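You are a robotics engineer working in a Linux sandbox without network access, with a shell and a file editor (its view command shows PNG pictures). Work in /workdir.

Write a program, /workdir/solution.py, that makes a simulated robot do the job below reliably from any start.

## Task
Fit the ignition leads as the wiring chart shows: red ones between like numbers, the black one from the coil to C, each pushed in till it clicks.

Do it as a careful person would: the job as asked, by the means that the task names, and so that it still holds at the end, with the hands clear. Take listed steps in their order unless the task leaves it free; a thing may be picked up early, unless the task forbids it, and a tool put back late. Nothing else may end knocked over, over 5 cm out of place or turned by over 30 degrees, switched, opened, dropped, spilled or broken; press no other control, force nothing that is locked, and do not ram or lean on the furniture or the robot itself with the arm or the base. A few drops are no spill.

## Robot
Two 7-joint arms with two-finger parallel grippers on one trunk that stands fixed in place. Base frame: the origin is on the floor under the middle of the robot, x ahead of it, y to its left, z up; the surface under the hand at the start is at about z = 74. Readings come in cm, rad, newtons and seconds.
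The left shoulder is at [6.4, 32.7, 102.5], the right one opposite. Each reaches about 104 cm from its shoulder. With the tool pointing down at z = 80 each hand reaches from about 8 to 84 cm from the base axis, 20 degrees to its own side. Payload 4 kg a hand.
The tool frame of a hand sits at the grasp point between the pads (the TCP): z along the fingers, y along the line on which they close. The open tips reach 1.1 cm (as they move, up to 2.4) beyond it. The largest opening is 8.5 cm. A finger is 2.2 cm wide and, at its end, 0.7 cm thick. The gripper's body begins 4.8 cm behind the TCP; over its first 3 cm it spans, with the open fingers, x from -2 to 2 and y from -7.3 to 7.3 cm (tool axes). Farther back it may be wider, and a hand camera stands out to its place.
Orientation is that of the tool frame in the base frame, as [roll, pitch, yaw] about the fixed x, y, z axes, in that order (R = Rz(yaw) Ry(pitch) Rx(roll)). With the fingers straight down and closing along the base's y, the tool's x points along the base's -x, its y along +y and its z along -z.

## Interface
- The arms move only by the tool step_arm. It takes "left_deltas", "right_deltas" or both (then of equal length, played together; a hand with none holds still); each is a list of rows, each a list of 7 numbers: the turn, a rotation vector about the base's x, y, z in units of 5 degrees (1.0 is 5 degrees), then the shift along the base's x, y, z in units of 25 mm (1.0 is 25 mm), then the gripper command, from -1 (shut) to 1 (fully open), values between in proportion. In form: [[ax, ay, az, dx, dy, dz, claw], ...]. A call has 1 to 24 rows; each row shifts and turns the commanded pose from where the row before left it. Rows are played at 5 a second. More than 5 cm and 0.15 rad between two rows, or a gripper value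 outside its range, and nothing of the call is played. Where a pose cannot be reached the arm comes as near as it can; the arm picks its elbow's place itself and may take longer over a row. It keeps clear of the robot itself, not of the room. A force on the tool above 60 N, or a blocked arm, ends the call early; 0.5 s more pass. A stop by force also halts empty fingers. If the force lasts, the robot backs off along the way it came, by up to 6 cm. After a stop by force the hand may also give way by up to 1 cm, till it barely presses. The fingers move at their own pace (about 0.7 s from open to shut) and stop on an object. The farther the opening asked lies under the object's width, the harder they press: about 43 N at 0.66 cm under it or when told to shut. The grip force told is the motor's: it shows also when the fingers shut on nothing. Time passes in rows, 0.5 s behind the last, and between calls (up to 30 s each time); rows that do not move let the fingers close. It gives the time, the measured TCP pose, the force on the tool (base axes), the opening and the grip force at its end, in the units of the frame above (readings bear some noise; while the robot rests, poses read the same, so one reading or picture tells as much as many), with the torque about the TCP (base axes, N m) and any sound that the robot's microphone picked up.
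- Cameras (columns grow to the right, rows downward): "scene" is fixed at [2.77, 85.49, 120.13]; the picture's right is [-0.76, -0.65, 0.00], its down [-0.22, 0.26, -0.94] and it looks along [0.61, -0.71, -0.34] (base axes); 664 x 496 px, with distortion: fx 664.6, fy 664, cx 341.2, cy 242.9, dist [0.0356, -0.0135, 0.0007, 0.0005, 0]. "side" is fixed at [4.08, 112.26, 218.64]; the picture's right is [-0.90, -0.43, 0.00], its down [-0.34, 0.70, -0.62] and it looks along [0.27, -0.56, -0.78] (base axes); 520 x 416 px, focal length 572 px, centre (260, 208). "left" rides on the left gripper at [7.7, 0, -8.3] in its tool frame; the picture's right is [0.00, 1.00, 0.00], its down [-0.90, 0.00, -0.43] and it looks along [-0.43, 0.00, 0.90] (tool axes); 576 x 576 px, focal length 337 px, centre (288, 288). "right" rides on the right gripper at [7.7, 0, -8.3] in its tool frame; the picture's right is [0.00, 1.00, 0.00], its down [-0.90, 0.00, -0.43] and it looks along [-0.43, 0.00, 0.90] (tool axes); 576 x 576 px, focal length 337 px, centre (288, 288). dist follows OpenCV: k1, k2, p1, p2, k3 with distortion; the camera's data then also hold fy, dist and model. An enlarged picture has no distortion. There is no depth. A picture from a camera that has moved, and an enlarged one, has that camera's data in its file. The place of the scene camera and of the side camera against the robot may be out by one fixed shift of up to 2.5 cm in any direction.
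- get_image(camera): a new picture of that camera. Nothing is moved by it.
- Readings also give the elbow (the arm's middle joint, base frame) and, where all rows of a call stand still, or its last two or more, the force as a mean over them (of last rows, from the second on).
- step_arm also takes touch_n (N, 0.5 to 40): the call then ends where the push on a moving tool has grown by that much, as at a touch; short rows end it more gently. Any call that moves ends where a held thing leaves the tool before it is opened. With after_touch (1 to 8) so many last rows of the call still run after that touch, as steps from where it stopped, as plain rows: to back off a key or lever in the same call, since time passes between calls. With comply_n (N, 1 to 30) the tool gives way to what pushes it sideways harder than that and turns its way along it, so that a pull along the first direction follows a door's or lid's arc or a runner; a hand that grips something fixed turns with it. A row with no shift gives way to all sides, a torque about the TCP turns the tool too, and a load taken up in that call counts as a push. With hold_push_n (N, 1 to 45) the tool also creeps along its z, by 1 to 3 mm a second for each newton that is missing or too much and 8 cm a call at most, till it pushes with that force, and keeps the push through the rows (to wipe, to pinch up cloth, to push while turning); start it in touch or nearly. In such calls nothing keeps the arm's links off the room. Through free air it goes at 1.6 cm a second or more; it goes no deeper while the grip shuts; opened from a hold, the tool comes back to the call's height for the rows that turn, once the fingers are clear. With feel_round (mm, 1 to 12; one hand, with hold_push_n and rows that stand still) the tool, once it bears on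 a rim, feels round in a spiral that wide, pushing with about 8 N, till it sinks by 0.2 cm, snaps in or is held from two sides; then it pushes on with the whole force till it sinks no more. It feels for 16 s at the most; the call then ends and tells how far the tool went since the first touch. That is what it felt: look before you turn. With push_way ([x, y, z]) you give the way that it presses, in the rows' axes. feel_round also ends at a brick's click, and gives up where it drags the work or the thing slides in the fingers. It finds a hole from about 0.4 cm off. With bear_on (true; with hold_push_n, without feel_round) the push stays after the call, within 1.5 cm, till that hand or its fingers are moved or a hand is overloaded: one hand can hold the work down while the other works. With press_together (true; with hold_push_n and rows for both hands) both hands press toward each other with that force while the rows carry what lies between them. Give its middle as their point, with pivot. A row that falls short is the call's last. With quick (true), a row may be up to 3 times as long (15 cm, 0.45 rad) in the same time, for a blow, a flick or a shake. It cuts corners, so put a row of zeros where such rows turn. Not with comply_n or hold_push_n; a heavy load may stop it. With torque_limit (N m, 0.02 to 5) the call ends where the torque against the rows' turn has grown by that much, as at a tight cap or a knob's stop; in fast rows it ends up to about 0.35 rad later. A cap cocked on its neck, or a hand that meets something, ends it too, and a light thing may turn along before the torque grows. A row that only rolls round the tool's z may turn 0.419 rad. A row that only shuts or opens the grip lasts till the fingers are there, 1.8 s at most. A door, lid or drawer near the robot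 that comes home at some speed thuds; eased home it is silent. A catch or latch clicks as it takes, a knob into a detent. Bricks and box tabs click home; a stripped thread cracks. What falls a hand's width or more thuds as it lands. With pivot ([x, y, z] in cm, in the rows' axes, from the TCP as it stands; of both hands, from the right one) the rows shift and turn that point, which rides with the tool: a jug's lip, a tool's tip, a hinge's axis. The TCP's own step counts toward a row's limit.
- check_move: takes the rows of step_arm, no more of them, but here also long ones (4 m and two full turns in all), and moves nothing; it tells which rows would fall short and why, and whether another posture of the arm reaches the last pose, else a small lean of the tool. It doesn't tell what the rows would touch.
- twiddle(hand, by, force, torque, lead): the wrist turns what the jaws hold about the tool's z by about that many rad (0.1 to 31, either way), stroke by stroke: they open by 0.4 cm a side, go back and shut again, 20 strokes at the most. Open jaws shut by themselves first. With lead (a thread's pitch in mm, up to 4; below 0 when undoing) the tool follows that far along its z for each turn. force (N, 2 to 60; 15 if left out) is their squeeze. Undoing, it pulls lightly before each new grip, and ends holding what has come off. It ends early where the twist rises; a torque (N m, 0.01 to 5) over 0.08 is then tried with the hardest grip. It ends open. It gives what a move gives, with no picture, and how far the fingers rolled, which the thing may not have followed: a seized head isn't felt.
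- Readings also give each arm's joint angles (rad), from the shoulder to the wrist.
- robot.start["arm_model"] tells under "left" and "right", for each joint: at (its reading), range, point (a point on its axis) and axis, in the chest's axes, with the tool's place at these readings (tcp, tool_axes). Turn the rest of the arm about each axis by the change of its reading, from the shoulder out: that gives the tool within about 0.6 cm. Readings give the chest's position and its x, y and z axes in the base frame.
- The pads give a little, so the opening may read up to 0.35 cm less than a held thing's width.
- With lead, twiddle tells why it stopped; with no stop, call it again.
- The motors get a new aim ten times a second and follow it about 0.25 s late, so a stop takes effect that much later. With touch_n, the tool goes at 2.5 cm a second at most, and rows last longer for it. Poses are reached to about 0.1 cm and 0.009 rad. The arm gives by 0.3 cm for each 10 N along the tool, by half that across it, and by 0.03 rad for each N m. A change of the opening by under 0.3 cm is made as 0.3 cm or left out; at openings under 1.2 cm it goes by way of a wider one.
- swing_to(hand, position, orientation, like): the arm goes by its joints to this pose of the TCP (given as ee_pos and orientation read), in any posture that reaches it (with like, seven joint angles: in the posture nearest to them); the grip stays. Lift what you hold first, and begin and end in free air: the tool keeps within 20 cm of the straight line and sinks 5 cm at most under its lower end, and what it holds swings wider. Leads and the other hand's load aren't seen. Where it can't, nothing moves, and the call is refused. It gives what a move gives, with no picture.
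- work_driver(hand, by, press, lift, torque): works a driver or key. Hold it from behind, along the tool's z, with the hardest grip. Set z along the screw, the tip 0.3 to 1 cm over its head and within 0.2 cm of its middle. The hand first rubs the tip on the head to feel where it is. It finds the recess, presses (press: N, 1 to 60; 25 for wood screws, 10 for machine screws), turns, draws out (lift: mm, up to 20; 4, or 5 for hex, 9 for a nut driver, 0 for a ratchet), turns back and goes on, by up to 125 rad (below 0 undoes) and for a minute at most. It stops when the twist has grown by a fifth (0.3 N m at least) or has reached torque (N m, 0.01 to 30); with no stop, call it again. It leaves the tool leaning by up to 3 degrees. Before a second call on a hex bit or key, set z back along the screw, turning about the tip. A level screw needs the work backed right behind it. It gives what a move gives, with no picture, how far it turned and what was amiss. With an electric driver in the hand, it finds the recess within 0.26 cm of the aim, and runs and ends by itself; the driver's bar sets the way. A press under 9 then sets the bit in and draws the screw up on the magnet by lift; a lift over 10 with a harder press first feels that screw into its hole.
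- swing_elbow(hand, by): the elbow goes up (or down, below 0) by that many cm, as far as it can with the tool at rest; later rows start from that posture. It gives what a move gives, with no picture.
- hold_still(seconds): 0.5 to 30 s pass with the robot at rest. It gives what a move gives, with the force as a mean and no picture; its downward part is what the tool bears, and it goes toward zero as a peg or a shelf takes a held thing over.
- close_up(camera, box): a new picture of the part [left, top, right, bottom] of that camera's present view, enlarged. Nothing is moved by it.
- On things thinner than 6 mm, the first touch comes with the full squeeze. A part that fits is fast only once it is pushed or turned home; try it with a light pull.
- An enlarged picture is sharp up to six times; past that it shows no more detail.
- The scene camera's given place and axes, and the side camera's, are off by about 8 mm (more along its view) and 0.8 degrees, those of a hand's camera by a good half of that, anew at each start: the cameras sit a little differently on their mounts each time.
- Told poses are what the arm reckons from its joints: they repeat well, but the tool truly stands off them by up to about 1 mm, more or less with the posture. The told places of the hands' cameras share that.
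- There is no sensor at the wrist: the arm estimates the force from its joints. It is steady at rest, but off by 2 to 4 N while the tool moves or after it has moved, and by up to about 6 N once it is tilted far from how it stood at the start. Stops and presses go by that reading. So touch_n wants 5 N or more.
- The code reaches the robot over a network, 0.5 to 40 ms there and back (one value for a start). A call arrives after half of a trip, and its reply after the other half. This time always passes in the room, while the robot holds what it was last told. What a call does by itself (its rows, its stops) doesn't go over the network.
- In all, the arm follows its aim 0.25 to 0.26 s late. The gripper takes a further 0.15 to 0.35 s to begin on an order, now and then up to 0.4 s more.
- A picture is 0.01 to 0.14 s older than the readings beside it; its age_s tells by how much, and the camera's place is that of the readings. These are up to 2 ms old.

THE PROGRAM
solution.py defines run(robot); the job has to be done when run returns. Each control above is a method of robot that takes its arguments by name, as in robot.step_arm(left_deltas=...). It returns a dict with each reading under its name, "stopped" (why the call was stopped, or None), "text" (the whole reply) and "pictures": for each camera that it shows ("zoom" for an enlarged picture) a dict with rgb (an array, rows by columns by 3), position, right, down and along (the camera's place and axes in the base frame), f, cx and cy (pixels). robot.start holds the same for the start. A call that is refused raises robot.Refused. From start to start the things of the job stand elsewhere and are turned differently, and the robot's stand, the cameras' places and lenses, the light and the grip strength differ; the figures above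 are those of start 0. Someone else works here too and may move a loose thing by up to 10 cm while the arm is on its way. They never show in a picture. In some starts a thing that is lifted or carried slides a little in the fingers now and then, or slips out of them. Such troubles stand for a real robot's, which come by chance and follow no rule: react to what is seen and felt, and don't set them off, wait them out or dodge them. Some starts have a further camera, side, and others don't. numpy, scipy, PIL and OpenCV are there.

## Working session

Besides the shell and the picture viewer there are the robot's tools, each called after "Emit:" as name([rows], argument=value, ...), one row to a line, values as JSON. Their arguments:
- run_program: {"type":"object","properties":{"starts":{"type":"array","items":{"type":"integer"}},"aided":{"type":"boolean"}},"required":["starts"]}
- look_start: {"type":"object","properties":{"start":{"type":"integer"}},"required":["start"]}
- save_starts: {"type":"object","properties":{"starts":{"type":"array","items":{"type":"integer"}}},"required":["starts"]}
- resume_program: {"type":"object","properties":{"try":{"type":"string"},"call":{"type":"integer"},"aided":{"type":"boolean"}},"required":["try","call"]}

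Start 0 reads:
t: 0.0
left_ee_pos: [39.41, 23.74, 110.94]
left_orientation: [-3.142, 0.003, 3.141]
left_contact_force: [0.0, 0.0, 0.0]
left_wrist_torque: [0.0, 0.0, 0.0]
left_width: 8.53
left_grasp_force: 0.0
left_joint angles: [2.276, -0.559, 1.335, 1.6, 0.548, 1.669, 2.222]
left_elbow: [20.9, 48.9, 138.5]
right_ee_pos: [45.29, -7.8, 111.34]
right_orientation: [3.14, 0.002, 3.141]
right_contact_force: [0.0, 0.0, 0.0]
right_wrist_torque: [0.0, 0.0, 0.0]
right_width: 8.53
right_grasp_force: 0.1
right_joint angles: [0.419, 0.382, -0.241, 1.176, 0.089, 1.59, 2.501]
right_elbow: [20.5, -27.2, 141.6]
chest position: [0.0, -0.01, 102.47]
chest axes: [[1.0, 0.0004, 0.0], [-0.0004, 1.0, 0.0], [0.0, 0.0, 1.0]]
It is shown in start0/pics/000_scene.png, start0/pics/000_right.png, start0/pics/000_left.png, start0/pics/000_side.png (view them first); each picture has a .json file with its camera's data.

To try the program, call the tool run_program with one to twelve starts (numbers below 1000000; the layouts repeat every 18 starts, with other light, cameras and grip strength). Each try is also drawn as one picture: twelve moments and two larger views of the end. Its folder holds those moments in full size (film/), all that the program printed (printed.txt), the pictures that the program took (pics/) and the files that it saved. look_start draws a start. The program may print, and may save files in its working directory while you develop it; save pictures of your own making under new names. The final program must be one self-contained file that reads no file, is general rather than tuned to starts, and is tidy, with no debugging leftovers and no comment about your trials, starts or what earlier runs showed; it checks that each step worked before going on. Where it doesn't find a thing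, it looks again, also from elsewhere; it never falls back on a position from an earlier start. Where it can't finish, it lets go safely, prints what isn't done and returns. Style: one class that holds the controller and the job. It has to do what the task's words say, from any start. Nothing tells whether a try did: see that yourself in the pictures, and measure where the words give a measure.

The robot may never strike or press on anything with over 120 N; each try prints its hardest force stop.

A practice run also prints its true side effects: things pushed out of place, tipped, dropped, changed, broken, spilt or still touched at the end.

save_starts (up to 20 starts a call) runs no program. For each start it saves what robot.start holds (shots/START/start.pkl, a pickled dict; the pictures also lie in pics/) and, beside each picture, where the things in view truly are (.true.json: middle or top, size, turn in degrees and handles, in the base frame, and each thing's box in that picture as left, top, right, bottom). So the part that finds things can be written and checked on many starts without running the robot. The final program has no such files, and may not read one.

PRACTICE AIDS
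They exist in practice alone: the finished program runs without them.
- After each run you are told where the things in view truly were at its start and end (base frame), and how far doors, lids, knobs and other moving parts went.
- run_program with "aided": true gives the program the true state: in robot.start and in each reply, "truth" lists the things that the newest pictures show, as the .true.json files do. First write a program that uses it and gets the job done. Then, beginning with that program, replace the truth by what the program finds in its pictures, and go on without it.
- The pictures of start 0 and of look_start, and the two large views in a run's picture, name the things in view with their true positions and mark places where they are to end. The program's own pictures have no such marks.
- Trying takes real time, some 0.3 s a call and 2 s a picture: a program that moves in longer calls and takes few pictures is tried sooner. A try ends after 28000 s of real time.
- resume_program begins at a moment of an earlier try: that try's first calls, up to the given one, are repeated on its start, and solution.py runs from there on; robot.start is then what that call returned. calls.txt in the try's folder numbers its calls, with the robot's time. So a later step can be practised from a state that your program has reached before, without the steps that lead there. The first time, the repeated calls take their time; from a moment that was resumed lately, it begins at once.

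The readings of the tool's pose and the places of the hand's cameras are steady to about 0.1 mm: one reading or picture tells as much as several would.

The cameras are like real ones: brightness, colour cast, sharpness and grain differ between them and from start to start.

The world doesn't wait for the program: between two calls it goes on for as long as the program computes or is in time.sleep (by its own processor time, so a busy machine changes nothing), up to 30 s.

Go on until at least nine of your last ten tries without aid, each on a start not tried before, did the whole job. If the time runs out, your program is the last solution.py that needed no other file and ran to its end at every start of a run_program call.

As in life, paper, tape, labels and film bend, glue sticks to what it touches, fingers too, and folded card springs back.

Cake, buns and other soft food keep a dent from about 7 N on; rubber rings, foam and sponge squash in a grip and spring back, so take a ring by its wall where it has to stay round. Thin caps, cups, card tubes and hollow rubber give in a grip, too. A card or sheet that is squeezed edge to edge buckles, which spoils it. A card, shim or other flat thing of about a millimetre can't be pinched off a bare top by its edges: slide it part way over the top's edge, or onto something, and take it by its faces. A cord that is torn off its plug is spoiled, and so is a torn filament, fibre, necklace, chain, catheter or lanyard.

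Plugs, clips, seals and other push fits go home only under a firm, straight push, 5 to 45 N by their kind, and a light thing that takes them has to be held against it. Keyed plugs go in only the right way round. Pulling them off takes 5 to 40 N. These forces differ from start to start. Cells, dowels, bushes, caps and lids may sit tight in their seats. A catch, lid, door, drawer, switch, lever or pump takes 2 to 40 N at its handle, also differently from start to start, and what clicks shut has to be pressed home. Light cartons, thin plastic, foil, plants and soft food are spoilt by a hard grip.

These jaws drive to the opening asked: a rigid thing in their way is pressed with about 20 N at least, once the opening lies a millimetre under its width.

```bash
cd /workdir; ls -laR . | head -50; cat start0/pics/*.json; nproc; free -g; python3 -c "import cv2, scipy, numpy; print(cv2.__version__, scipy.__version__, numpy.__version__)"; pip list 2>/dev/null
```

```text
.:
total 16
drwxr-xr-x  4 agent agent 4096 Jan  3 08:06 .
drwxr-xr-x 22 root  root  4096 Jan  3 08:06 ..
drwxr-xr-x  2 agent agent 4096 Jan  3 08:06 pics
drwxr-xr-x  3 agent agent 4096 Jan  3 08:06 start0

./pics:
total 8
drwxr-xr-x 2 agent agent 4096 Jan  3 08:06 .
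drwxr-xr-x 4 agent agent 4096 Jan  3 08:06 ..

./start0:
total 12
drwxr-xr-x 3 agent agent 4096 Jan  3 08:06 .
drwxr-xr-x 4 agent agent 4096 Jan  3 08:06 ..
drwxr-xr-x 2 agent agent 4096 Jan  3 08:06 pics

./start0/pics:
total 1856
drwxr-xr-x 2 agent agent   4096 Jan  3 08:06 .
drwxr-xr-x 3 agent agent   4096 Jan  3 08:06 ..
-rw-r--r-- 1 agent agent    189 Jan  1  1970 000_left.json
-rw-r--r-- 1 agent agent 458774 Jan  1  1970 000_left.png
-rw-r--r-- 1 agent agent    193 Jan  1  1970 000_right.json
-rw-r--r-- 1 agent agent 541232 Jan  1  1970 000_right.png
-rw-r--r-- 1 agent agent    273 Jan  1  1970 000_scene.json
-rw-r--r-- 1 agent agent 513325 Jan  1  1970 000_scene.png
-rw-r--r-- 1 agent agent    197 Jan  1  1970 000_side.json
-rw-r--r-- 1 agent agent 349839 Jan  1  1970 000_side.png
{"position": [31.68, 23.82, 119.2], "right": [0.0008, 1.0, 0.001], "down": [0.9015, -0.0011, 0.433], "along": [0.433, 0.0006, -0.9015], "f": 336.8, "cx": 288.0, "cy": 288.0, "age_s": 0.036}{"position": [37.61, -7.86, 119.63], "right": [0.0002, 1.0, 0.0009], "down": [0.9017, -0.0006, 0.4323], "along": [0.4323, 0.0008, -0.9017], "f": 336.8, "cx": 288.0, "cy": 288.0, "age_s": 0.039}{"position": [2.77, 85.49, 120.13], "right": [-0.7583, -0.6519, 0.0], "down": [-0.2192, 0.255, -0.9418], "along": [0.6139, -0.7142, -0.3362], "f": 664.6, "cx": 341.2, "cy": 242.9, "fy": 664.0, "dist": [0.0356, -0.0135, 0.0007, 0.0005, 0], "model": "radial", "age_s": 0.076}{"position": [4.08, 112.26, 218.64], "right": [-0.9005, -0.4348, 0.0], "down": [-0.3404, 0.7049, -0.6223], "along": [0.2706, -0.5604, -0.7828], "f": 571.5, "cx": 260.0, "cy": 208.0, "age_s": 0.089}2
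               total        used        free      shared  buff/cache   available
Mem:               3           0           3           0           0           3
Swap:              0           0           0
4.12.0 1.16.1 2.3.5
```

View /workdir/start0/pics/000_scene.png

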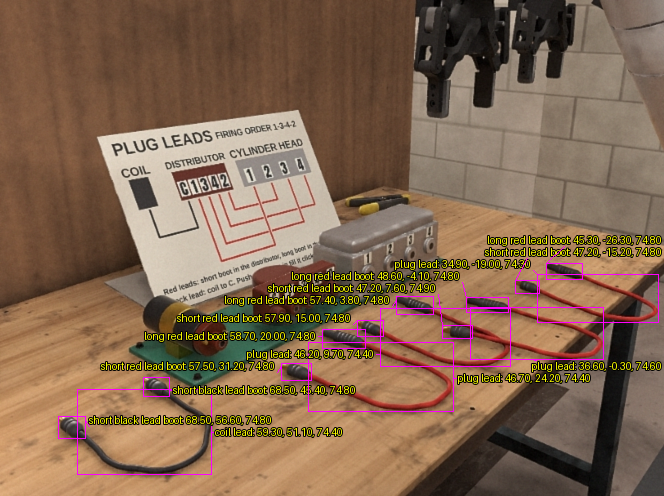

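View /workdir/start0/pics/000_right.png

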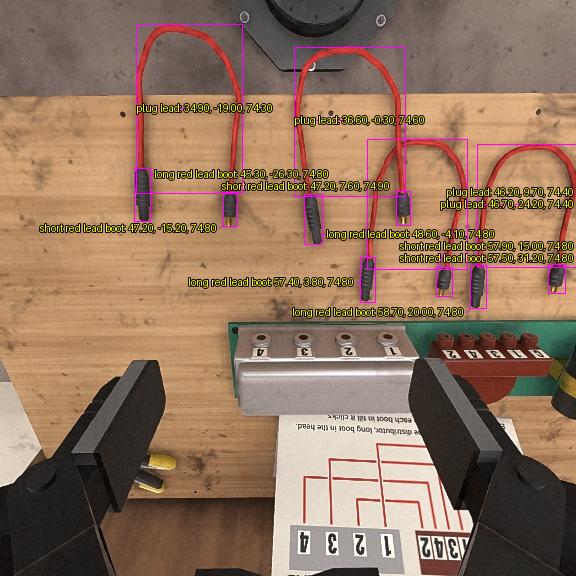

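View /workdir/start0/pics/000_left.png

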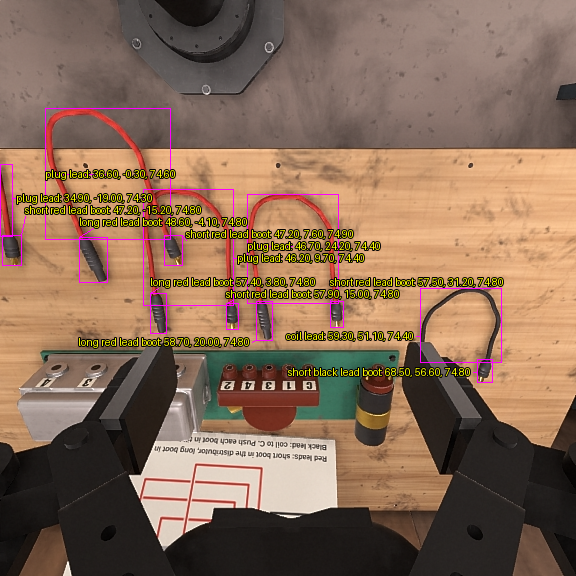

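View /workdir/start0/pics/000_side.png

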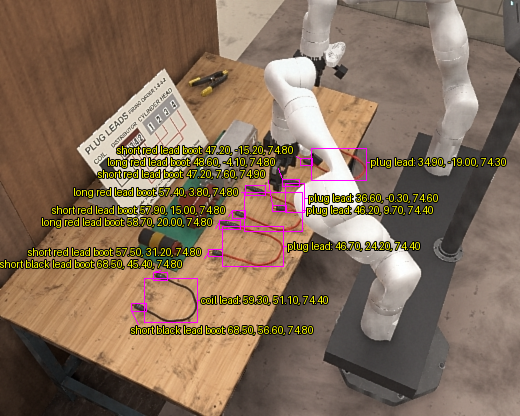

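Emit:
save_starts(starts=[0,1,2,3,4,5,6,7,8,9,10,11,12,13,14,15,16,17])

```text
shots/0: start.pkl, pics/000_scene.true.json, pics/000_right.true.json, pics/000_left.true.json, pics/000_side.true.json
shots/1: start.pkl, pics/000_scene.true.json, pics/000_right.true.json, pics/000_left.true.json, pics/000_side.true.json
shots/2: start.pkl, pics/000_scene.true.json, pics/000_right.true.json, pics/000_left.true.json, pics/000_side.true.json
shots/3: start.pkl, pics/000_scene.true.json, pics/000_right.true.json, pics/000_left.true.json, pics/000_side.true.json
shots/4: start.pkl, pics/000_scene.true.json, pics/000_right.true.json, pics/000_left.true.json, pics/000_side.true.json
shots/5: start.pkl, pics/000_scene.true.json, pics/000_right.true.json, pics/000_left.true.json, pics/000_side.true.json
shots/6: start.pkl, pics/000_scene.true.json, pics/000_right.true.json, pics/000_left.true.json, pics/000_side.true.json
shots/7: start.pkl, pics/000_scene.true.json, pics/000_right.true.json, pics/000_left.true.json, pics/000_side.true.json
shots/8: start.pkl, pics/000_scene.true.json, pics/000_right.true.json, pics/000_left.true.json, pics/000_side.true.json
shots/9: start.pkl, pics/000_scene.true.json, pics/000_right.true.json, pics/000_left.true.json, pics/000_side.true.json
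shots/10: start.pkl, pics/000_scene.true.json, pics/000_right.true.json, pics/000_left.true.json, pics/000_side.true.json
shots/11: start.pkl, pics/000_scene.true.json, pics/000_right.true.json, pics/000_left.true.json, pics/000_side.true.json
shots/12: start.pkl, pics/000_scene.true.json, pics/000_right.true.json, pics/000_left.true.json, pics/000_side.true.json
shots/13: start.pkl, pics/000_scene.true.json, pics/000_right.true.json, pics/000_left.true.json, pics/000_side.true.json
shots/14: start.pkl, pics/000_scene.true.json, pics/000_right.true.json, pics/000_left.true.json, pics/000_side.true.json
shots/15: start.pkl, pics/000_scene.true.json, pics/000_right.true.json, pics/000_left.true.json, pics/000_side.true.json
shots/16: start.pkl, pics/000_scene.true.json, pics/000_right.true.json, pics/000_left.true.json, pics/000_side.true.json
shots/17: start.pkl, pics/000_scene.true.json, pics/000_right.true.json, pics/000_left.true.json, pics/000_side.true.json
```

```bash
cd /workdir; ls -R shots/0 shots/1; cat shots/0/pics/000_scene.true.json; echo; python3 -c "
import pickle
d=pickle.load(open('shots/0/start.pkl','rb'))
for k,v in d.items():
    if k!='pictures': print(k,v)
for k,v in d['pictures'].items(): print(k,{a:(b if a!='rgb' else b.shape) for a,b in v.items()})
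"
```

```text
shots/0:
pics
start.pkl

shots/0/pics:
000_left.json
000_left.png
000_left.true.json
000_right.json
000_right.png
000_right.true.json
000_scene.json
000_scene.png
000_scene.true.json
000_side.json
000_side.png
000_side.true.json

shots/1:
pics
start.pkl

shots/1/pics:
000_left.json
000_left.png
000_left.true.json
000_right.json
000_right.png
000_right.true.json
000_scene.json
000_scene.png
000_scene.true.json
000_side.json
000_side.png
000_side.true.json
{"time_s": 0.0, "things": [{"name": "coil lead", "centre": [59.3, 51.1, 74.4], "corners": [[54.7, 54.2, 74.3], [54.9, 48.2, 74.3], [66.5, 45.5, 74.8], [66.6, 56.7, 74.8]], "top_z": 74.8, "box": [77, 389, 211, 474]}, {"name": "short black lead boot", "centre": [68.5, 56.6, 74.8], "size": [1.7, 1.7, 4.3], "yaw": -90.0, "tilt": 90, "foot_top_z": [73.7, 75.9], "box": [58, 416, 85, 438]}, {"name": "short black lead boot", "centre": [68.5, 45.4, 74.8], "size": [1.7, 1.7, 4.3], "yaw": -90.0, "tilt": 90, "foot_top_z": [73.7, 75.9], "box": [143, 377, 169, 396]}, {"name": "plug lead", "centre": [46.7, 24.2, 74.4], "corners": [[41.3, 27.3, 74.3], [40.8, 19.8, 74.3], [55.6, 19.6, 74.8], [55.6, 30.9, 74.8]], "top_z": 74.8, "box": [308, 342, 453, 411]}, {"name": "short red lead boot", "centre": [57.5, 31.2, 74.8], "size": [1.7, 1.7, 4.3], "yaw": -82.0, "tilt": 90, "foot_top_z": [73.7, 75.9], "box": [281, 363, 311, 380]}, {"name": "long red lead boot", "centre": [58.7, 20.0, 74.8], "size": [1.7, 1.7, 6.6], "yaw": -82.0, "tilt": 90, "foot_top_z": [73.7, 75.9], "box": [322, 329, 365, 348]}, {"name": "plug lead", "centre": [46.2, 9.7, 74.4], "corners": [[39.7, 6.2, 74.3], [54.3, 3.8, 74.8], [55.9, 15.0, 74.8], [41.3, 13.5, 74.3]], "top_z": 74.8, "box": [380, 308, 510, 366]}, {"name": "short red lead boot", "centre": [57.9,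 15.0, 74.8], "size": [1.7, 1.7, 4.3], "yaw": -90.0, "tilt": 90, "foot_top_z": [73.7, 75.9], "box": [357, 320, 383, 336]}, {"name": "long red lead boot", "centre": [57.4, 3.8, 74.8], "size": [1.7, 1.7, 6.6], "yaw": -90.0, "tilt": 90, "foot_top_z": [73.7, 75.9], "box": [396, 296, 433, 314]}, {"name": "plug lead", "centre": [36.6, -0.3, 74.6], "corners": [[31.2, 2.6, 74.6], [31.5, -5.5, 74.3], [45.6, -4.8, 74.8], [45.3, 7.1, 75.0]], "top_z": 75.1, "box": [470, 307, 603, 359]}, {"name": "short red lead boot", "centre": [47.2, 7.6, 74.9], "size": [1.7, 1.7, 4.3], "yaw": -75.0, "tilt": 85, "foot_top_z": [73.6, 76.1], "box": [442, 325, 472, 338]}, {"name": "long red lead boot", "centre": [48.6, -4.1, 74.8], "size": [1.7, 1.7, 6.6], "yaw": -79.0, "tilt": 90, "foot_top_z": [73.7, 75.9], "box": [466, 297, 508, 312]}, {"name": "plug lead", "centre": [34.9, -19.0, 74.3], "corners": [[28.5, -22.3, 74.1], [42.2, -25.9, 74.8], [45.3, -15.0, 74.8], [30.5, -14.6, 74.2]], "top_z": 74.8, "box": [537, 274, 658, 322]}, {"name": "short red lead boot", "centre": [47.2, -15.2, 74.8], "size": [1.7, 1.7, 4.3], "yaw": -98.0, "tilt": 90, "foot_top_z": [73.7, 75.9], "box": [515, 280, 539, 293]}, {"name": "long red lead boot", "centre": [45.3, -26.3, 74.8], "size": [1.7, 1.7, 6.6], "yaw": -98.0, "tilt": 90, "foot_top_z": [73.7, 75.9], "box": [546, 263, 582, 279]}]}
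stopped None
text t: 0.0
left_ee_pos: [39.41, 23.74, 110.94]
left_orientation: [-3.142, 0.003, 3.141]
left_contact_force: [0.0, 0.0, 0.0]
left_wrist_torque: [0.0, 0.0, 0.0]
left_width: 8.53
left_grasp_force: 0.0
left_joint angles: [2.276, -0.559, 1.335, 1.6, 0.548, 1.669, 2.222]
left_elbow: [20.9, 48.9, 138.5]
right_ee_pos: [45.29, -7.8, 111.34]
right_orientation: [3.14, 0.002, 3.141]
right_contact_force: [0.0, 0.0, 0.0]
right_wrist_torque: [0.0, 0.0, 0.0]
right_width: 8.53
right_grasp_force: 0.1
right_joint angles: [0.419, 0.382, -0.241, 1.176, 0.089, 1.59, 2.501]
right_elbow: [20.5, -27.2, 141.6]
chest position: [0.0, -0.01, 102.47]
chest axes: [[1.0, 0.0004, 0.0], [-0.0004, 1.0, 0.0], [0.0, 0.0, 1.0]]
t 0.0
left_ee_pos [39.41, 23.74, 110.94]
left_orientation [-3.142, 0.003, 3.141]
left_contact_force [0.0, 0.0, 0.0]
left_wrist_torque [0.0, 0.0, 0.0]
left_width 8.53
left_grasp_force 0.0
left_joint angles [2.276, -0.559, 1.335, 1.6, 0.548, 1.669, 2.222]
left_elbow [20.9, 48.9, 138.5]
right_ee_pos [45.29, -7.8, 111.34]
right_orientation [3.14, 0.002, 3.141]
right_contact_force [0.0, 0.0, 0.0]
right_wrist_torque [0.0, 0.0, 0.0]
right_width 8.53
right_grasp_force 0.1
right_joint angles [0.419, 0.382, -0.241, 1.176, 0.089, 1.59, 2.501]
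right_elbow [20.5, -27.2, 141.6]
chest position [0.0, -0.01, 102.47]
chest axes [[1.0, 0.0004, 0.0], [-0.0004, 1.0, 0.0], [0.0, 0.0, 1.0]]
arm_model {'left': {'at': [2.27521, -0.55903, 1.33483, 1.60117, 0.54734, 1.66836, 2.22163], 'range': [[-3.05433, 3.05433], [-2.19911, 2.19911], [-3.05433, 3.05433], [0.03491, 2.53073], [-3.05433, 3.05433], [-2.04204, 2.04204], [-3.05433, 3.05433]], 'point': [[6.0, 33.0, -12.84], [6.41, 32.65, 0.0], [14.12, 40.74, 17.84], [20.89, 48.94, 36.0], [32.98, 32.12, 38.38], [39.35, 23.71, 39.42], [39.38, 23.72, 22.67]], 'axis': [[0.0, 0.0, -1.0], [0.762, -0.6476, 0.0], [0.3435, 0.4041, 0.8478], [0.7119, 0.4767, -0.5157], [0.6019, -0.7925, 0.0982], [0.7962, 0.605, 0.0026], [0.0026, 0.0008, -1.0]], 'slides': [False, False, False, False, False, False, False], 'tcp': [39.41, 23.73, 8.47], 'tool_axes': [[-1.0, 0.001, -0.0026], [0.001, 1.0, 0.0008], [0.0026, 0.0008, -1.0]]}, 'right': {'at': [0.41923, 0.3824, -0.24033, 1.17653, 0.08919, 1.59069, 2.50053], 'range': [[-3.05433, 3.05433], [-2.19911, 2.19911], [-3.05433, 3.05433], [0.03491, 2.53073], [-3.05433, 3.05433], [-2.04204, 2.04204], [-3.05433, 3.05433]], 'point': [[6.0, -33.0, -12.84], [6.22, -33.49, 0.0], [13.65, -30.88, 19.52], [20.44, -27.17, 39.09], [36.77, -14.21, 39.6], [45.24, -7.86, 39.83], [45.26, -7.83, 23.09]], 'axis': [[0.0, 0.0, 1.0], [-0.407, 0.9134, 0.0], [-0.3409, -0.1519, -0.9277], [-0.5971, 0.7973, 0.0889], [-0.8014, -0.5977, -0.0217], [-0.5979, 0.8016, -0.0002], [-0.0016, -0.0009, 1.0]], 'slides': [False, False, False, False, False, False, False], 'tcp': [45.28, -7.82, 8.88], 'tool_axes': [[-1.0, 0.0003, -0.0016], [0.0003, 1.0, 0.0009], [0.0016, 0.0009, -1.0]]}}
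scene {'position': array([  2.77,  85.49, 120.13]), 'right': array([-0.7583, -0.6519,  0.    ]), 'down': array([-0.2192,  0.255 , -0.9418]), 'along': array([ 0.6139, -0.7142, -0.3362]), 'f': 664.6, 'cx': 341.2, 'cy': 242.9, 'fy': 664.0, 'dist': array([ 0.0356, -0.0135,  0.0007,  0.0005,  0.    ]), 'model': 'radial', 'age_s': 0.076, 'rgb': (496, 664, 3)}
right {'position': array([ 37.61,  -7.86, 119.63]), 'right': array([2.e-04, 1.e+00, 9.e-04]), 'down': array([ 9.017e-01, -6.000e-04,  4.323e-01]), 'along': array([ 4.323e-01,  8.000e-04, -9.017e-01]), 'f': 336.8, 'cx': 288.0, 'cy': 288.0, 'age_s': 0.039, 'rgb': (576, 576, 3)}
left {'position': array([ 31.68,  23.82, 119.2 ]), 'right': array([8.e-04, 1.e+00, 1.e-03]), 'down': array([ 0.9015, -0.0011,  0.433 ]), 'along': array([ 4.330e-01,  6.000e-04, -9.015e-01]), 'f': 336.8, 'cx': 288.0, 'cy': 288.0, 'age_s': 0.036, 'rgb': (576, 576, 3)}
side {'position': array([  4.08, 112.26, 218.64]), 'right': array([-0.9005, -0.4348,  0.    ]), 'down': array([-0.3404,  0.7049, -0.6223]), 'along': array([ 0.2706, -0.5604, -0.7828]), 'f': 571.5, 'cx': 260.0, 'cy': 208.0, 'age_s': 0.089, 'rgb': (416, 520, 3)}
```

```bash
cd /workdir; mkdir -p my; cat > montage.py <<'E'
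import pickle, numpy as np, cv2, json
for g in range(6):
    rows=[]
    for s in range(3*g,3*g+3):
        d=pickle.load(open(f'shots/{s}/start.pkl','rb'))
        ims=[]
        for c in ['scene','left','right']:
            im=d['pictures'][c]['rgb']
            if c!='scene': im=im[::-1,::-1]
            can=np.zeros((576,680 if c=='scene' else 576,3),np.uint8)
            h=min(576,im.shape[0]);w=min(can.shape[1],im.shape[1])
            can[:h,:w]=im[:h,:w]
            ims.append(can)
        rows.append(np.hstack(ims))
        print(s,d['left_ee_pos'],d['right_ee_pos'],d['chest position'],d['chest axes'][0],[(k,v['rgb'].shape[:2],v['f']) for k,v in d['pictures'].items()],d['pictures']['scene']['position'])
    cv2.imwrite(f'my/m{g}.png',np.vstack(rows)[:,:,::-1])
for s in range(18):
    T={}
    for c in ['scene','left','right','side']:
        for t in json.load(open(f'shots/{s}/pics/000_{c}.true.json'))['things']:
            T[(t['name'],tuple(t['centre']))]=t
    print(s)
    for k,t in T.items():
        if 'size' in t: print('   ',t['name'],t['centre'],t['size'],t.get('yaw'),t.get('tilt'))
E
python3 montage.py
```

```text
0 [39.41, 23.74, 110.94] [45.29, -7.8, 111.34] [0.0, -0.01, 102.47] [1.0, 0.0004, 0.0] [('scene', (496, 664), 664.6), ('right', (576, 576), 336.8), ('left', (576, 576), 336.8), ('side', (416, 520), 571.5)] [  2.77  85.49 120.13]
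1 [40.52, 21.78, 113.22] [51.43, -17.57, 104.03] [0.01, 0.0, 102.47] [1.0, 0.0, 0.0] [('scene', (496, 664), 639.7), ('right', (576, 576), 336.8), ('left', (576, 576), 336.8), ('side', (416, 520), 571.5)] [ 20.27  86.77 110.9 ]
2 [45.02, 9.45, 109.48] [45.72, -29.41, 109.7] [-0.01, 0.01, 102.48] [1.0, 0.0004, 0.0] [('scene', (496, 664), 558.0), ('right', (576, 576), 336.8), ('left', (576, 576), 336.8), ('side', (416, 520), 443.9)] [ 10.9  -21.06 176.68]
3 [50.33, 20.49, 103.08] [47.14, -27.02, 105.39] [0.01, 0.0, 102.48] [1.0, 0.0004, 0.0] [('scene', (496, 664), 672.0), ('right', (576, 576), 336.8), ('left', (576, 576), 336.8), ('side', (416, 520), 571.5)] [  5.64  67.78 116.24]
4 [37.52, 26.54, 112.77] [44.87, -10.13, 111.09] [0.0, 0.01, 102.47] [1.0, 0.0, 0.0] [('scene', (496, 664), 638.4), ('right', (576, 576), 336.8), ('left', (576, 576), 336.8), ('side', (416, 520), 571.5)] [ -6.3   75.04 108.97]
5 [48.44, 24.64, 107.13] [44.08, -12.93, 110.08] [-0.02, -0.01, 102.47] [1.0, 0.0, 0.0] [('scene', (496, 664), 672.0), ('right', (576, 576), 336.8), ('left', (576, 576), 336.8), ('side', (416, 520), 460.9)] [ -2.86  79.28 107.25]
6 [48.15, 25.21, 102.88] [42.99, -16.24, 112.64] [0.01, -0.01, 102.48] [1.0, 0.0004, 0.0] [('scene', (496, 664), 605.4), ('right', (576, 576), 336.8), ('left', (576, 576), 336.8), ('side', (416, 520), 456.6)] [ 22.26  73.95 125.52]
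7 [40.95, 20.9, 110.53] [43.48, -14.98, 105.88] [-0.01, 0.01, 102.48] [1.0, 0.0004, 0.0] [('scene', (496, 664), 672.0), ('right', (576, 576), 336.8), ('left', (576, 576), 336.8), ('side', (416, 520), 571.5)] [ 21.5   84.29 112.09]
8 [44.51, 31.17, 108.87] [45.02, -9.35, 111.69] [-0.0, 0.01, 102.47] [1.0, 0.0, 0.0] [('scene', (496, 664), 465.5), ('right', (576, 576), 336.8), ('left', (576, 576), 336.8), ('side', (416, 520), 571.5)] [ 79.08 -45.33 155.05]
9 [45.59, 6.08, 113.49] [46.44, -34.95, 103.97] [-0.0, 0.0, 102.5] [1.0, 0.0004, 0.0] [('scene', (496, 664), 467.2), ('right', (576, 576), 336.8), ('left', (576, 576), 336.8), ('side', (416, 520), 571.5)] [ 66.01   7.96 174.76]
10 [43.07, 16.1, 112.62] [49.36, -22.76, 105.17] [0.01, 0.01, 102.47] [1.0, 0.0004, 0.0] [('scene', (496, 664), 537.2), ('right', (576, 576), 336.8), ('left', (576, 576), 336.8), ('side', (416, 520), 449.9)] [ 11.33  -6.73 177.86]
11 [40.13, 22.41, 111.29] [43.85, -13.64, 104.91] [-0.01, 0.0, 102.46] [1.0, 0.0, 0.0] [('scene', (496, 664), 613.5), ('right', (576, 576), 336.8), ('left', (576, 576), 336.8), ('side', (416, 520), 476.0)] [ 12.4   73.63 127.12]
12 [43.98, 13.48, 106.67] [41.19, -20.46, 112.4] [0.0, 0.02, 102.47] [1.0, 0.0004, 0.0] [('scene', (496, 664), 548.4), ('right', (576, 576), 336.8), ('left', (576, 576), 336.8), ('side', (416, 520), 521.5)] [ 19.53  -3.48 182.85]
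13 [51.16, 36.24, 103.53] [43.78, -13.88, 112.45] [-0.01, 0.01, 102.49] [1.0, 0.0004, 0.0] [('scene', (496, 664), 533.7), ('right', (576, 576), 336.8), ('left', (576, 576), 336.8), ('side', (416, 520), 409.3)] [ 11.87   6.51 176.28]
14 [44.29, 12.46, 113.36] [49.29, -22.85, 106.38] [-0.01, 0.01, 102.49] [1.0, 0.0004, 0.0] [('scene', (496, 664), 563.0), ('right', (576, 576), 336.8), ('left', (576, 576), 336.8), ('side', (416, 520), 521.4)] [  8.14  -7.33 178.51]
15 [53.79, 7.55, 103.62] [38.1, -25.77, 111.52] [-0.01, 0.0, 102.48] [1.0, 0.0004, 0.0] [('scene', (496, 664), 637.9), ('right', (576, 576), 336.8), ('left', (576, 576), 336.8), ('side', (416, 520), 442.9)] [ 28.98  70.84 111.58]
16 [37.35, 4.52, 105.3] [44.54, -31.23, 107.59] [0.01, 0.01, 102.47] [1.0, 0.0004, 0.0] [('scene', (496, 664), 557.1), ('right', (576, 576), 336.8), ('left', (576, 576), 336.8), ('side', (416, 520), 571.5)] [ 37.35  10.1  176.89]
17 [40.44, 21.9, 110.28] [42.5, -17.55, 109.66] [-0.01, 0.01, 102.47] [1.0, 0.0004, 0.0] [('scene', (496, 664), 672.0), ('right', (576, 576), 336.8), ('left', (576, 576), 336.8), ('side', (416, 520), 472.5)] [ 14.12 -27.21 215.05]
0
    short black lead boot [68.5, 56.6, 74.8] [1.7, 1.7, 4.3] -90.0 90
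    short black lead boot [68.5, 45.4, 74.8] [1.7, 1.7, 4.3] -90.0 90
    short red lead boot [57.5, 31.2, 74.8] [1.7, 1.7, 4.3] -82.0 90
    long red lead boot [58.7, 20.0, 74.8] [1.7, 1.7, 6.6] -82.0 90
    short red lead boot [57.9, 15.0, 74.8] [1.7, 1.7, 4.3] -90.0 90
    long red lead boot [57.4, 3.8, 74.8] [1.7, 1.7, 6.6] -90.0 90
    short red lead boot [47.2, 7.6, 74.9] [1.7, 1.7, 4.3] -75.0 85
    long red lead boot [48.6, -4.1, 74.8] [1.7, 1.7, 6.6] -79.0 90
    short red lead boot [47.2, -15.2, 74.8] [1.7, 1.7, 4.3] -98.0 90
    long red lead boot [45.3, -26.3, 74.8] [1.7, 1.7, 6.6] -98.0 90
1
    short black lead boot [37.1, 31.5, 74.8] [1.7, 1.7, 4.3] -97.0 90
    short black lead boot [35.8, 20.4, 74.8] [1.7, 1.7, 4.3] -97.0 90
    short red lead boot [38.1, 26.3, 74.8] [1.7, 1.7, 4.3] -89.0 90
    long red lead boot [37.9, 15.7, 74.8] [1.7, 1.7, 6.6] -88.0 90
    short red lead boot [40.9, 9.7, 74.8] [1.7, 1.7, 4.3] -108.0 90
    long red lead boot [36.9, -0.8, 74.8] [1.7, 1.7, 6.6] -108.0 90
    short red lead boot [41.0, -6.7, 74.8] [1.7, 1.7, 4.3] -105.0 90
    long red lead boot [37.8, -17.4, 74.8] [1.7, 1.7, 6.6] -104.0 90
    short red lead boot [52.8, -26.6, 74.8] [1.7, 1.7, 4.3] -84.0 90
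    long red lead boot [53.6, -37.8, 74.8] [1.7, 1.7, 6.6] -84.0 90
    wiring chart [79.6, -1.8, 87.3] [42.0, 19.3, 26.5] -90.0 0
2
    short black lead boot [40.2, 31.9, 74.8] [1.7, 1.7, 4.3] -120.0 90
    short black lead boot [34.6, 22.2, 74.8] [1.7, 1.7, 4.3] -120.0 90
    short red lead boot [42.7, 6.9, 74.8] [1.7, 1.7, 4.3] -85.0 90
    long red lead boot [43.3, -4.3, 74.8] [1.7, 1.7, 6.6] -85.0 90
    short red lead boot [46.5, 1.5, 74.8] [1.7, 1.7, 4.3] -95.0 90
    long red lead boot [44.6, -9.6, 74.8] [1.7, 1.7, 6.6] -95.0 90
    short red lead boot [45.1, -17.8, 74.8] [1.7, 1.7, 4.3] -123.0 90
    long red lead boot [38.5, -27.0, 74.8] [1.7, 1.7, 6.6] -123.0 90
    short red lead boot [51.1, -33.8, 74.8] [1.7, 1.7, 4.3] -70.0 90
    long red lead boot [54.5, -44.4, 74.8] [1.7, 1.7, 6.6] -70.0 90
3
    short black lead boot [63.1, 35.2, 74.8] [1.7, 1.7, 4.3] -118.0 90
    short black lead boot [57.8, 25.3, 74.8] [1.7, 1.7, 4.3] -118.0 90
    short red lead boot [53.0, 16.7, 74.8] [1.7, 1.7, 4.3] -99.0 90
    long red lead boot [50.2, 4.7, 74.9] [1.7, 1.7, 6.6] -102.0 86
    short red lead boot [59.7, 7.3, 74.8] [1.7, 1.7, 4.3] -106.0 90
    long red lead boot [56.1, -3.4, 74.8] [1.7, 1.7, 6.6] -106.0 90
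    short red lead boot [58.1, -16.6, 74.8] [1.7, 1.7, 4.3] -103.0 90
    long red lead boot [55.2, -27.4, 74.8] [1.7, 1.7, 6.6] -103.0 90
    short red lead boot [60.5, -33.9, 74.8] [1.7, 1.7, 4.3] -77.0 90
    long red lead boot [62.6, -45.0, 74.8] [1.7, 1.7, 6.6] -77.0 90
4
    short black lead boot [42.6, 43.8, 74.8] [1.7, 1.7, 4.3] -86.0 90
    short black lead boot [43.3, 32.6, 74.8] [1.7, 1.7, 4.3] -86.0 90
    short red lead boot [34.7, 16.6, 74.8] [1.7, 1.7, 4.3] -63.0 90
    long red lead boot [38.0, 8.7, 74.9] [1.7, 1.7, 6.6] -51.0 86
    short red lead boot [49.9, 9.4, 74.8] [1.7, 1.7, 4.3] -107.0 90
    long red lead boot [46.4, -1.3, 74.8] [1.7, 1.7, 6.6] -105.0 90
    short red lead boot [49.0, -7.6, 74.8] [1.7, 1.7, 4.3] -89.0 90
    long red lead boot [48.8, -18.8, 74.8] [1.7, 1.7, 6.6] -89.0 90
    short red lead boot [53.9, -27.2, 74.8] [1.7, 1.7, 4.3] -110.0 90
    long red lead boot [49.6, -37.5, 74.8] [1.7, 1.7, 6.6] -110.0 90
5
    short black lead boot [34.7, 33.3, 74.8] [1.7, 1.7, 4.3] -76.0 90
    short black lead boot [37.5, 22.5, 74.8] [1.7, 1.7, 4.3] -75.0 90
    short red lead boot [38.9, 15.1, 74.8] [1.7, 1.7, 4.3] -56.0 90
    long red lead boot [43.6, 7.2, 74.8] [1.7, 1.7, 6.6] -47.0 90
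    short red lead boot [47.7, 10.8, 74.8] [1.7, 1.7, 4.3] -89.0 90
    long red lead boot [47.9, 0.4, 74.9] [1.7, 1.7, 6.6] -86.0 88
    short red lead boot [46.7, -5.9, 74.8] [1.7, 1.7, 4.3] -88.0 90
    long red lead boot [46.7, -17.1, 74.8] [1.7, 1.7, 6.6] -88.0 90
    short red lead boot [50.0, -28.2, 74.8] [1.7, 1.7, 4.3] -70.0 90
    long red lead boot [53.4, -38.9, 74.8] [1.7, 1.7, 6.6] -70.0 90
6
    short black lead boot [56.9, 26.7, 74.8] [1.7, 1.7, 4.3] -126.0 90
    short black lead boot [50.3, 17.7, 74.8] [1.7, 1.7, 4.3] -126.0 90
    short red lead boot [52.6, 11.0, 74.8] [1.7, 1.7, 4.3] -100.0 90
    long red lead boot [50.3, 0.0, 74.8] [1.7, 1.7, 6.6] -100.0 90
    short red lead boot [60.0, -4.4, 74.8] [1.7, 1.7, 4.3] -93.0 90
    long red lead boot [59.1, -15.6, 74.8] [1.7, 1.7, 6.6] -92.0 90
    short red lead boot [54.3, -12.0, 74.8] [1.7, 1.7, 4.3] -109.0 88
    long red lead boot [50.9, -21.1, 74.8] [1.7, 1.7, 6.6] -106.0 90
    short red lead boot [54.6, -29.9, 74.8] [1.7, 1.7, 4.3] -127.0 90
    long red lead boot [47.5, -38.5, 74.8] [1.7, 1.7, 6.6] -127.0 90
7
    short black lead boot [56.0, 33.2, 74.8] [1.7, 1.7, 4.3] -81.0 90
    short black lead boot [57.8, 22.1, 74.8] [1.7, 1.7, 4.3] -81.0 90
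    short red lead boot [51.1, 15.5, 74.8] [1.7, 1.7, 4.3] -83.0 90
    long red lead boot [52.0, 4.4, 74.8] [1.7, 1.7, 6.6] -83.0 90
    short red lead boot [60.6, 10.4, 74.8] [1.7, 1.7, 4.3] -94.0 90
    long red lead boot [59.4, -0.6, 74.8] [1.7, 1.7, 6.6] -94.0 90
    short red lead boot [50.0, -6.5, 74.8] [1.7, 1.7, 4.3] -75.0 90
    long red lead boot [52.8, -16.8, 74.8] [1.7, 1.7, 6.6] -73.0 88
    short red lead boot [58.8, -12.5, 74.8] [1.7, 1.7, 4.3] -88.0 90
    long red lead boot [58.8, -23.7, 74.8] [1.7, 1.7, 6.6] -88.0 90
8
    short black lead boot [56.2, 46.9, 74.8] [1.7, 1.7, 4.3] -117.0 90
    short black lead boot [51.2, 36.9, 74.8] [1.7, 1.7, 4.3] -117.0 90
    short red lead boot [47.7, 30.2, 74.8] [1.7, 1.7, 4.3] -112.0 90
    long red lead boot [43.1, 20.0, 74.8] [1.7, 1.7, 6.6] -112.0 90
    short red lead boot [52.0, 20.4, 74.8] [1.7, 1.7, 4.3] -87.0 90
    long red lead boot [52.1, 9.2, 74.8] [1.7, 1.7, 6.6] -87.0 90
    short red lead boot [54.7, -0.9, 74.8] [1.7, 1.7, 4.3] -89.0 90
    long red lead boot [54.3, -12.1, 74.8] [1.7, 1.7, 6.6] -89.0 90
    short red lead boot [54.5, -17.7, 74.8] [1.7, 1.7, 4.3] -72.0 90
    long red lead boot [57.5, -28.5, 74.8] [1.7, 1.7, 6.6] -72.0 90
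9
    short black lead boot [46.3, 32.3, 74.8] [1.7, 1.7, 4.3] -78.0 90
    short black lead boot [48.7, 21.4, 74.8] [1.7, 1.7, 4.3] -77.0 90
    short red lead boot [49.9, 12.8, 74.8] [1.7, 1.7, 4.3] -107.0 90
    long red lead boot [46.3, 2.2, 74.8] [1.7, 1.7, 6.6] -107.0 90
    short red lead boot [44.1, -4.7, 74.8] [1.7, 1.7, 4.3] -85.0 90
    long red lead boot [44.5, -15.9, 74.8] [1.7, 1.7, 6.6] -85.0 90
    short red lead boot [48.9, -22.5, 74.8] [1.7, 1.7, 4.3] -97.0 90
    long red lead boot [48.5, -33.6, 74.8] [1.7, 1.7, 6.6] -97.0 90
    short red lead boot [45.7, -29.7, 74.8] [1.7, 1.7, 4.3] -104.0 89
    long red lead boot [43.4, -38.5, 74.8] [1.7, 1.7, 6.6] -97.0 90
10
    short black lead boot [53.9, 44.1, 74.8] [1.7, 1.7, 4.3] -122.0 90
    short black lead boot [47.9, 34.6, 74.8] [1.7, 1.7, 4.3] -122.0 90
    short red lead boot [47.8, 22.7, 74.8] [1.7, 1.7, 4.3] -99.0 90
    long red lead boot [45.6, 11.7, 74.8] [1.7, 1.7, 6.6] -99.0 90
    short red lead boot [42.8, 6.4, 74.8] [1.7, 1.7, 4.3] -69.0 90
    long red lead boot [46.0, -5.9, 75.0] [1.7, 1.7, 6.6] -73.0 88
    short red lead boot [45.6, -10.8, 74.8] [1.7, 1.7, 4.3] -141.0 91
    long red lead boot [37.3, -17.9, 74.9] [1.7, 1.7, 6.6] -138.0 87
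    short red lead boot [39.6, -26.9, 74.8] [1.7, 1.7, 4.3] -72.0 90
    long red lead boot [42.6, -37.8, 74.8] [1.7, 1.7, 6.6] -72.0 90
    wiring chart [82.5, -8.0, 87.3] [42.0, 19.3, 26.5] -90.0 0
11
    short black lead boot [47.1, 26.0, 74.8] [1.7, 1.7, 4.3] -126.0 90
    short black lead boot [40.6, 16.9, 74.8] [1.7, 1.7, 4.3] -126.0 90
    short red lead boot [38.2, 10.7, 74.8] [1.7, 1.7, 4.3] -102.0 90
    long red lead boot [35.2, -0.2, 74.8] [1.7, 1.7, 6.6] -101.0 87
    short red lead boot [49.9, 5.2, 74.8] [1.7, 1.7, 4.3] -93.0 90
    long red lead boot [48.9, -6.0, 74.8] [1.7, 1.7, 6.6] -93.0 90
    short red lead boot [46.0, -11.2, 74.8] [1.7, 1.7, 4.3] -85.0 90
    long red lead boot [46.5, -22.4, 74.8] [1.7, 1.7, 6.6] -85.0 90
    short red lead boot [45.1, -19.3, 74.8] [1.7, 1.7, 4.3] -87.0 90
    long red lead boot [45.6, -29.3, 74.8] [1.7, 1.7, 6.6] -83.0 90
12
    short black lead boot [44.5, 34.6, 74.8] [1.7, 1.7, 4.3] -127.0 90
    short black lead boot [37.9, 25.6, 74.8] [1.7, 1.7, 4.3] -126.0 90
    short red lead boot [34.9, 16.3, 74.8] [1.7, 1.7, 4.3] -83.0 90
    long red lead boot [35.9, 5.2, 74.8] [1.7, 1.7, 6.6] -83.0 90
    short red lead boot [38.0, -0.5, 74.8] [1.7, 1.7, 4.3] -84.0 90
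    long red lead boot [38.7, -11.6, 74.8] [1.7, 1.7, 6.6] -84.0 90
    short red lead boot [40.0, -6.7, 74.8] [1.7, 1.7, 4.3] -85.0 90
    long red lead boot [41.2, -17.9, 74.8] [1.7, 1.7, 6.6] -86.0 90
    short red lead boot [54.6, -35.9, 74.8] [1.7, 1.7, 4.3] -110.0 90
    long red lead boot [50.3, -46.2, 74.8] [1.7, 1.7, 6.6] -110.0 90
13
    short black lead boot [37.5, 44.8, 74.8] [1.7, 1.7, 4.3] -114.0 90
    short black lead boot [33.0, 34.6, 74.8] [1.7, 1.7, 4.3] -114.0 90
    short red lead boot [40.5, 17.1, 74.8] [1.7, 1.7, 4.3] -116.0 90
    long red lead boot [35.2, 7.2, 74.8] [1.7, 1.7, 6.6] -116.0 90
    short red lead boot [45.1, -1.6, 74.8] [1.7, 1.7, 4.3] -98.0 90
    long red lead boot [43.5, -12.6, 74.8] [1.7, 1.7, 6.6] -97.0 90
    short red lead boot [38.9, -6.3, 74.8] [1.7, 1.7, 4.3] -117.0 87
    long red lead boot [33.7, -16.2, 74.8] [1.7, 1.7, 6.6] -117.0 90
    short red lead boot [39.5, -21.4, 74.8] [1.7, 1.7, 4.3] -113.0 90
    long red lead boot [34.7, -31.6, 74.8] [1.7, 1.7, 6.6] -113.0 90
14
    short black lead boot [48.3, 37.4, 74.8] [1.7, 1.7, 4.3] -97.0 90
    short black lead boot [47.0, 26.3, 74.8] [1.7, 1.7, 4.3] -97.0 90
    short red lead boot [42.9, 6.8, 74.8] [1.7, 1.7, 4.3] -116.0 90
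    long red lead boot [37.1, -2.8, 74.8] [1.7, 1.7, 6.6] -115.0 87
    short red lead boot [47.1, 0.3, 74.8] [1.7, 1.7, 4.3] -85.0 90
    long red lead boot [47.7, -10.9, 74.8] [1.7, 1.7, 6.6] -85.0 90
    short red lead boot [38.6, -14.1, 74.8] [1.7, 1.7, 4.3] -62.0 90
    long red lead boot [43.4, -24.3, 74.8] [1.7, 1.7, 6.6] -62.0 90
    short red lead boot [58.1, -38.2, 74.8] [1.7, 1.7, 4.3] -124.0 90
    long red lead boot [51.6, -47.3, 74.8] [1.7, 1.7, 6.6] -124.0 90
15
    short black lead boot [58.3, 21.1, 74.8] [1.7, 1.7, 4.3] -84.0 90
    short black lead boot [59.4, 9.9, 74.8] [1.7, 1.7, 4.3] -84.0 90
    short red lead boot [51.3, 3.3, 74.8] [1.7, 1.7, 4.3] -93.0 90
    long red lead boot [50.5, -7.4, 74.9] [1.7, 1.7, 6.6] -91.0 88
    short red lead boot [56.7, -2.3, 74.8] [1.7, 1.7, 4.3] -92.0 90
    long red lead boot [56.0, -13.5, 74.8] [1.7, 1.7, 6.6] -92.0 90
    short red lead boot [54.3, -20.4, 74.8] [1.7, 1.7, 4.3] -119.0 90
    long red lead boot [48.3, -29.8, 74.8] [1.7, 1.7, 6.6] -120.0 90
    short red lead boot [48.3, -36.4, 74.8] [1.7, 1.7, 4.3] -84.0 90
    long red lead boot [49.0, -47.6, 74.8] [1.7, 1.7, 6.6] -84.0 90
16
    short black lead boot [58.0, 29.0, 74.8] [1.7, 1.7, 4.3] -111.0 90
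    short black lead boot [54.0, 18.6, 74.8] [1.7, 1.7, 4.3] -111.0 90
    short red lead boot [51.6, 13.2, 74.8] [1.7, 1.7, 4.3] -84.0 90
    long red lead boot [52.2, 2.0, 74.8] [1.7, 1.7, 6.6] -84.0 90
    short red lead boot [58.0, -15.4, 74.8] [1.7, 1.7, 4.3] -87.0 90
    long red lead boot [59.1, -26.4, 74.8] [1.7, 1.7, 6.6] -89.0 90
    short red lead boot [61.7, -22.1, 74.8] [1.7, 1.7, 4.3] -113.0 90
    long red lead boot [55.8, -31.8, 74.9] [1.7, 1.7, 6.6] -112.0 87
    short red lead boot [55.1, -37.8, 74.8] [1.7, 1.7, 4.3] -113.0 90
    long red lead boot [50.2, -47.9, 74.8] [1.7, 1.7, 6.6] -113.0 90
17
    short black lead boot [56.4, 38.2, 74.8] [1.7, 1.7, 4.3] -127.0 90
    short black lead boot [49.6, 29.2, 74.8] [1.7, 1.7, 4.3] -127.0 90
    short red lead boot [41.5, 24.2, 74.8] [1.7, 1.7, 4.3] -82.0 90
    long red lead boot [42.8, 18.3, 74.9] [1.7, 1.7, 6.6] -60.0 86
    short red lead boot [47.1, 7.3, 74.8] [1.7, 1.7, 4.3] -121.0 90
    long red lead boot [41.0, -2.2, 74.8] [1.7, 1.7, 6.6] -121.0 90
    short red lead boot [39.7, -9.5, 74.8] [1.7, 1.7, 4.3] -59.0 90
    long red lead boot [45.2, -19.3, 74.8] [1.7, 1.7, 6.6] -59.0 90
    short red lead boot [55.1, -31.6, 74.8] [1.7, 1.7, 4.3] -68.0 90
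    long red lead boot [58.9, -42.2, 74.8] [1.7, 1.7, 6.6] -68.0 90
```

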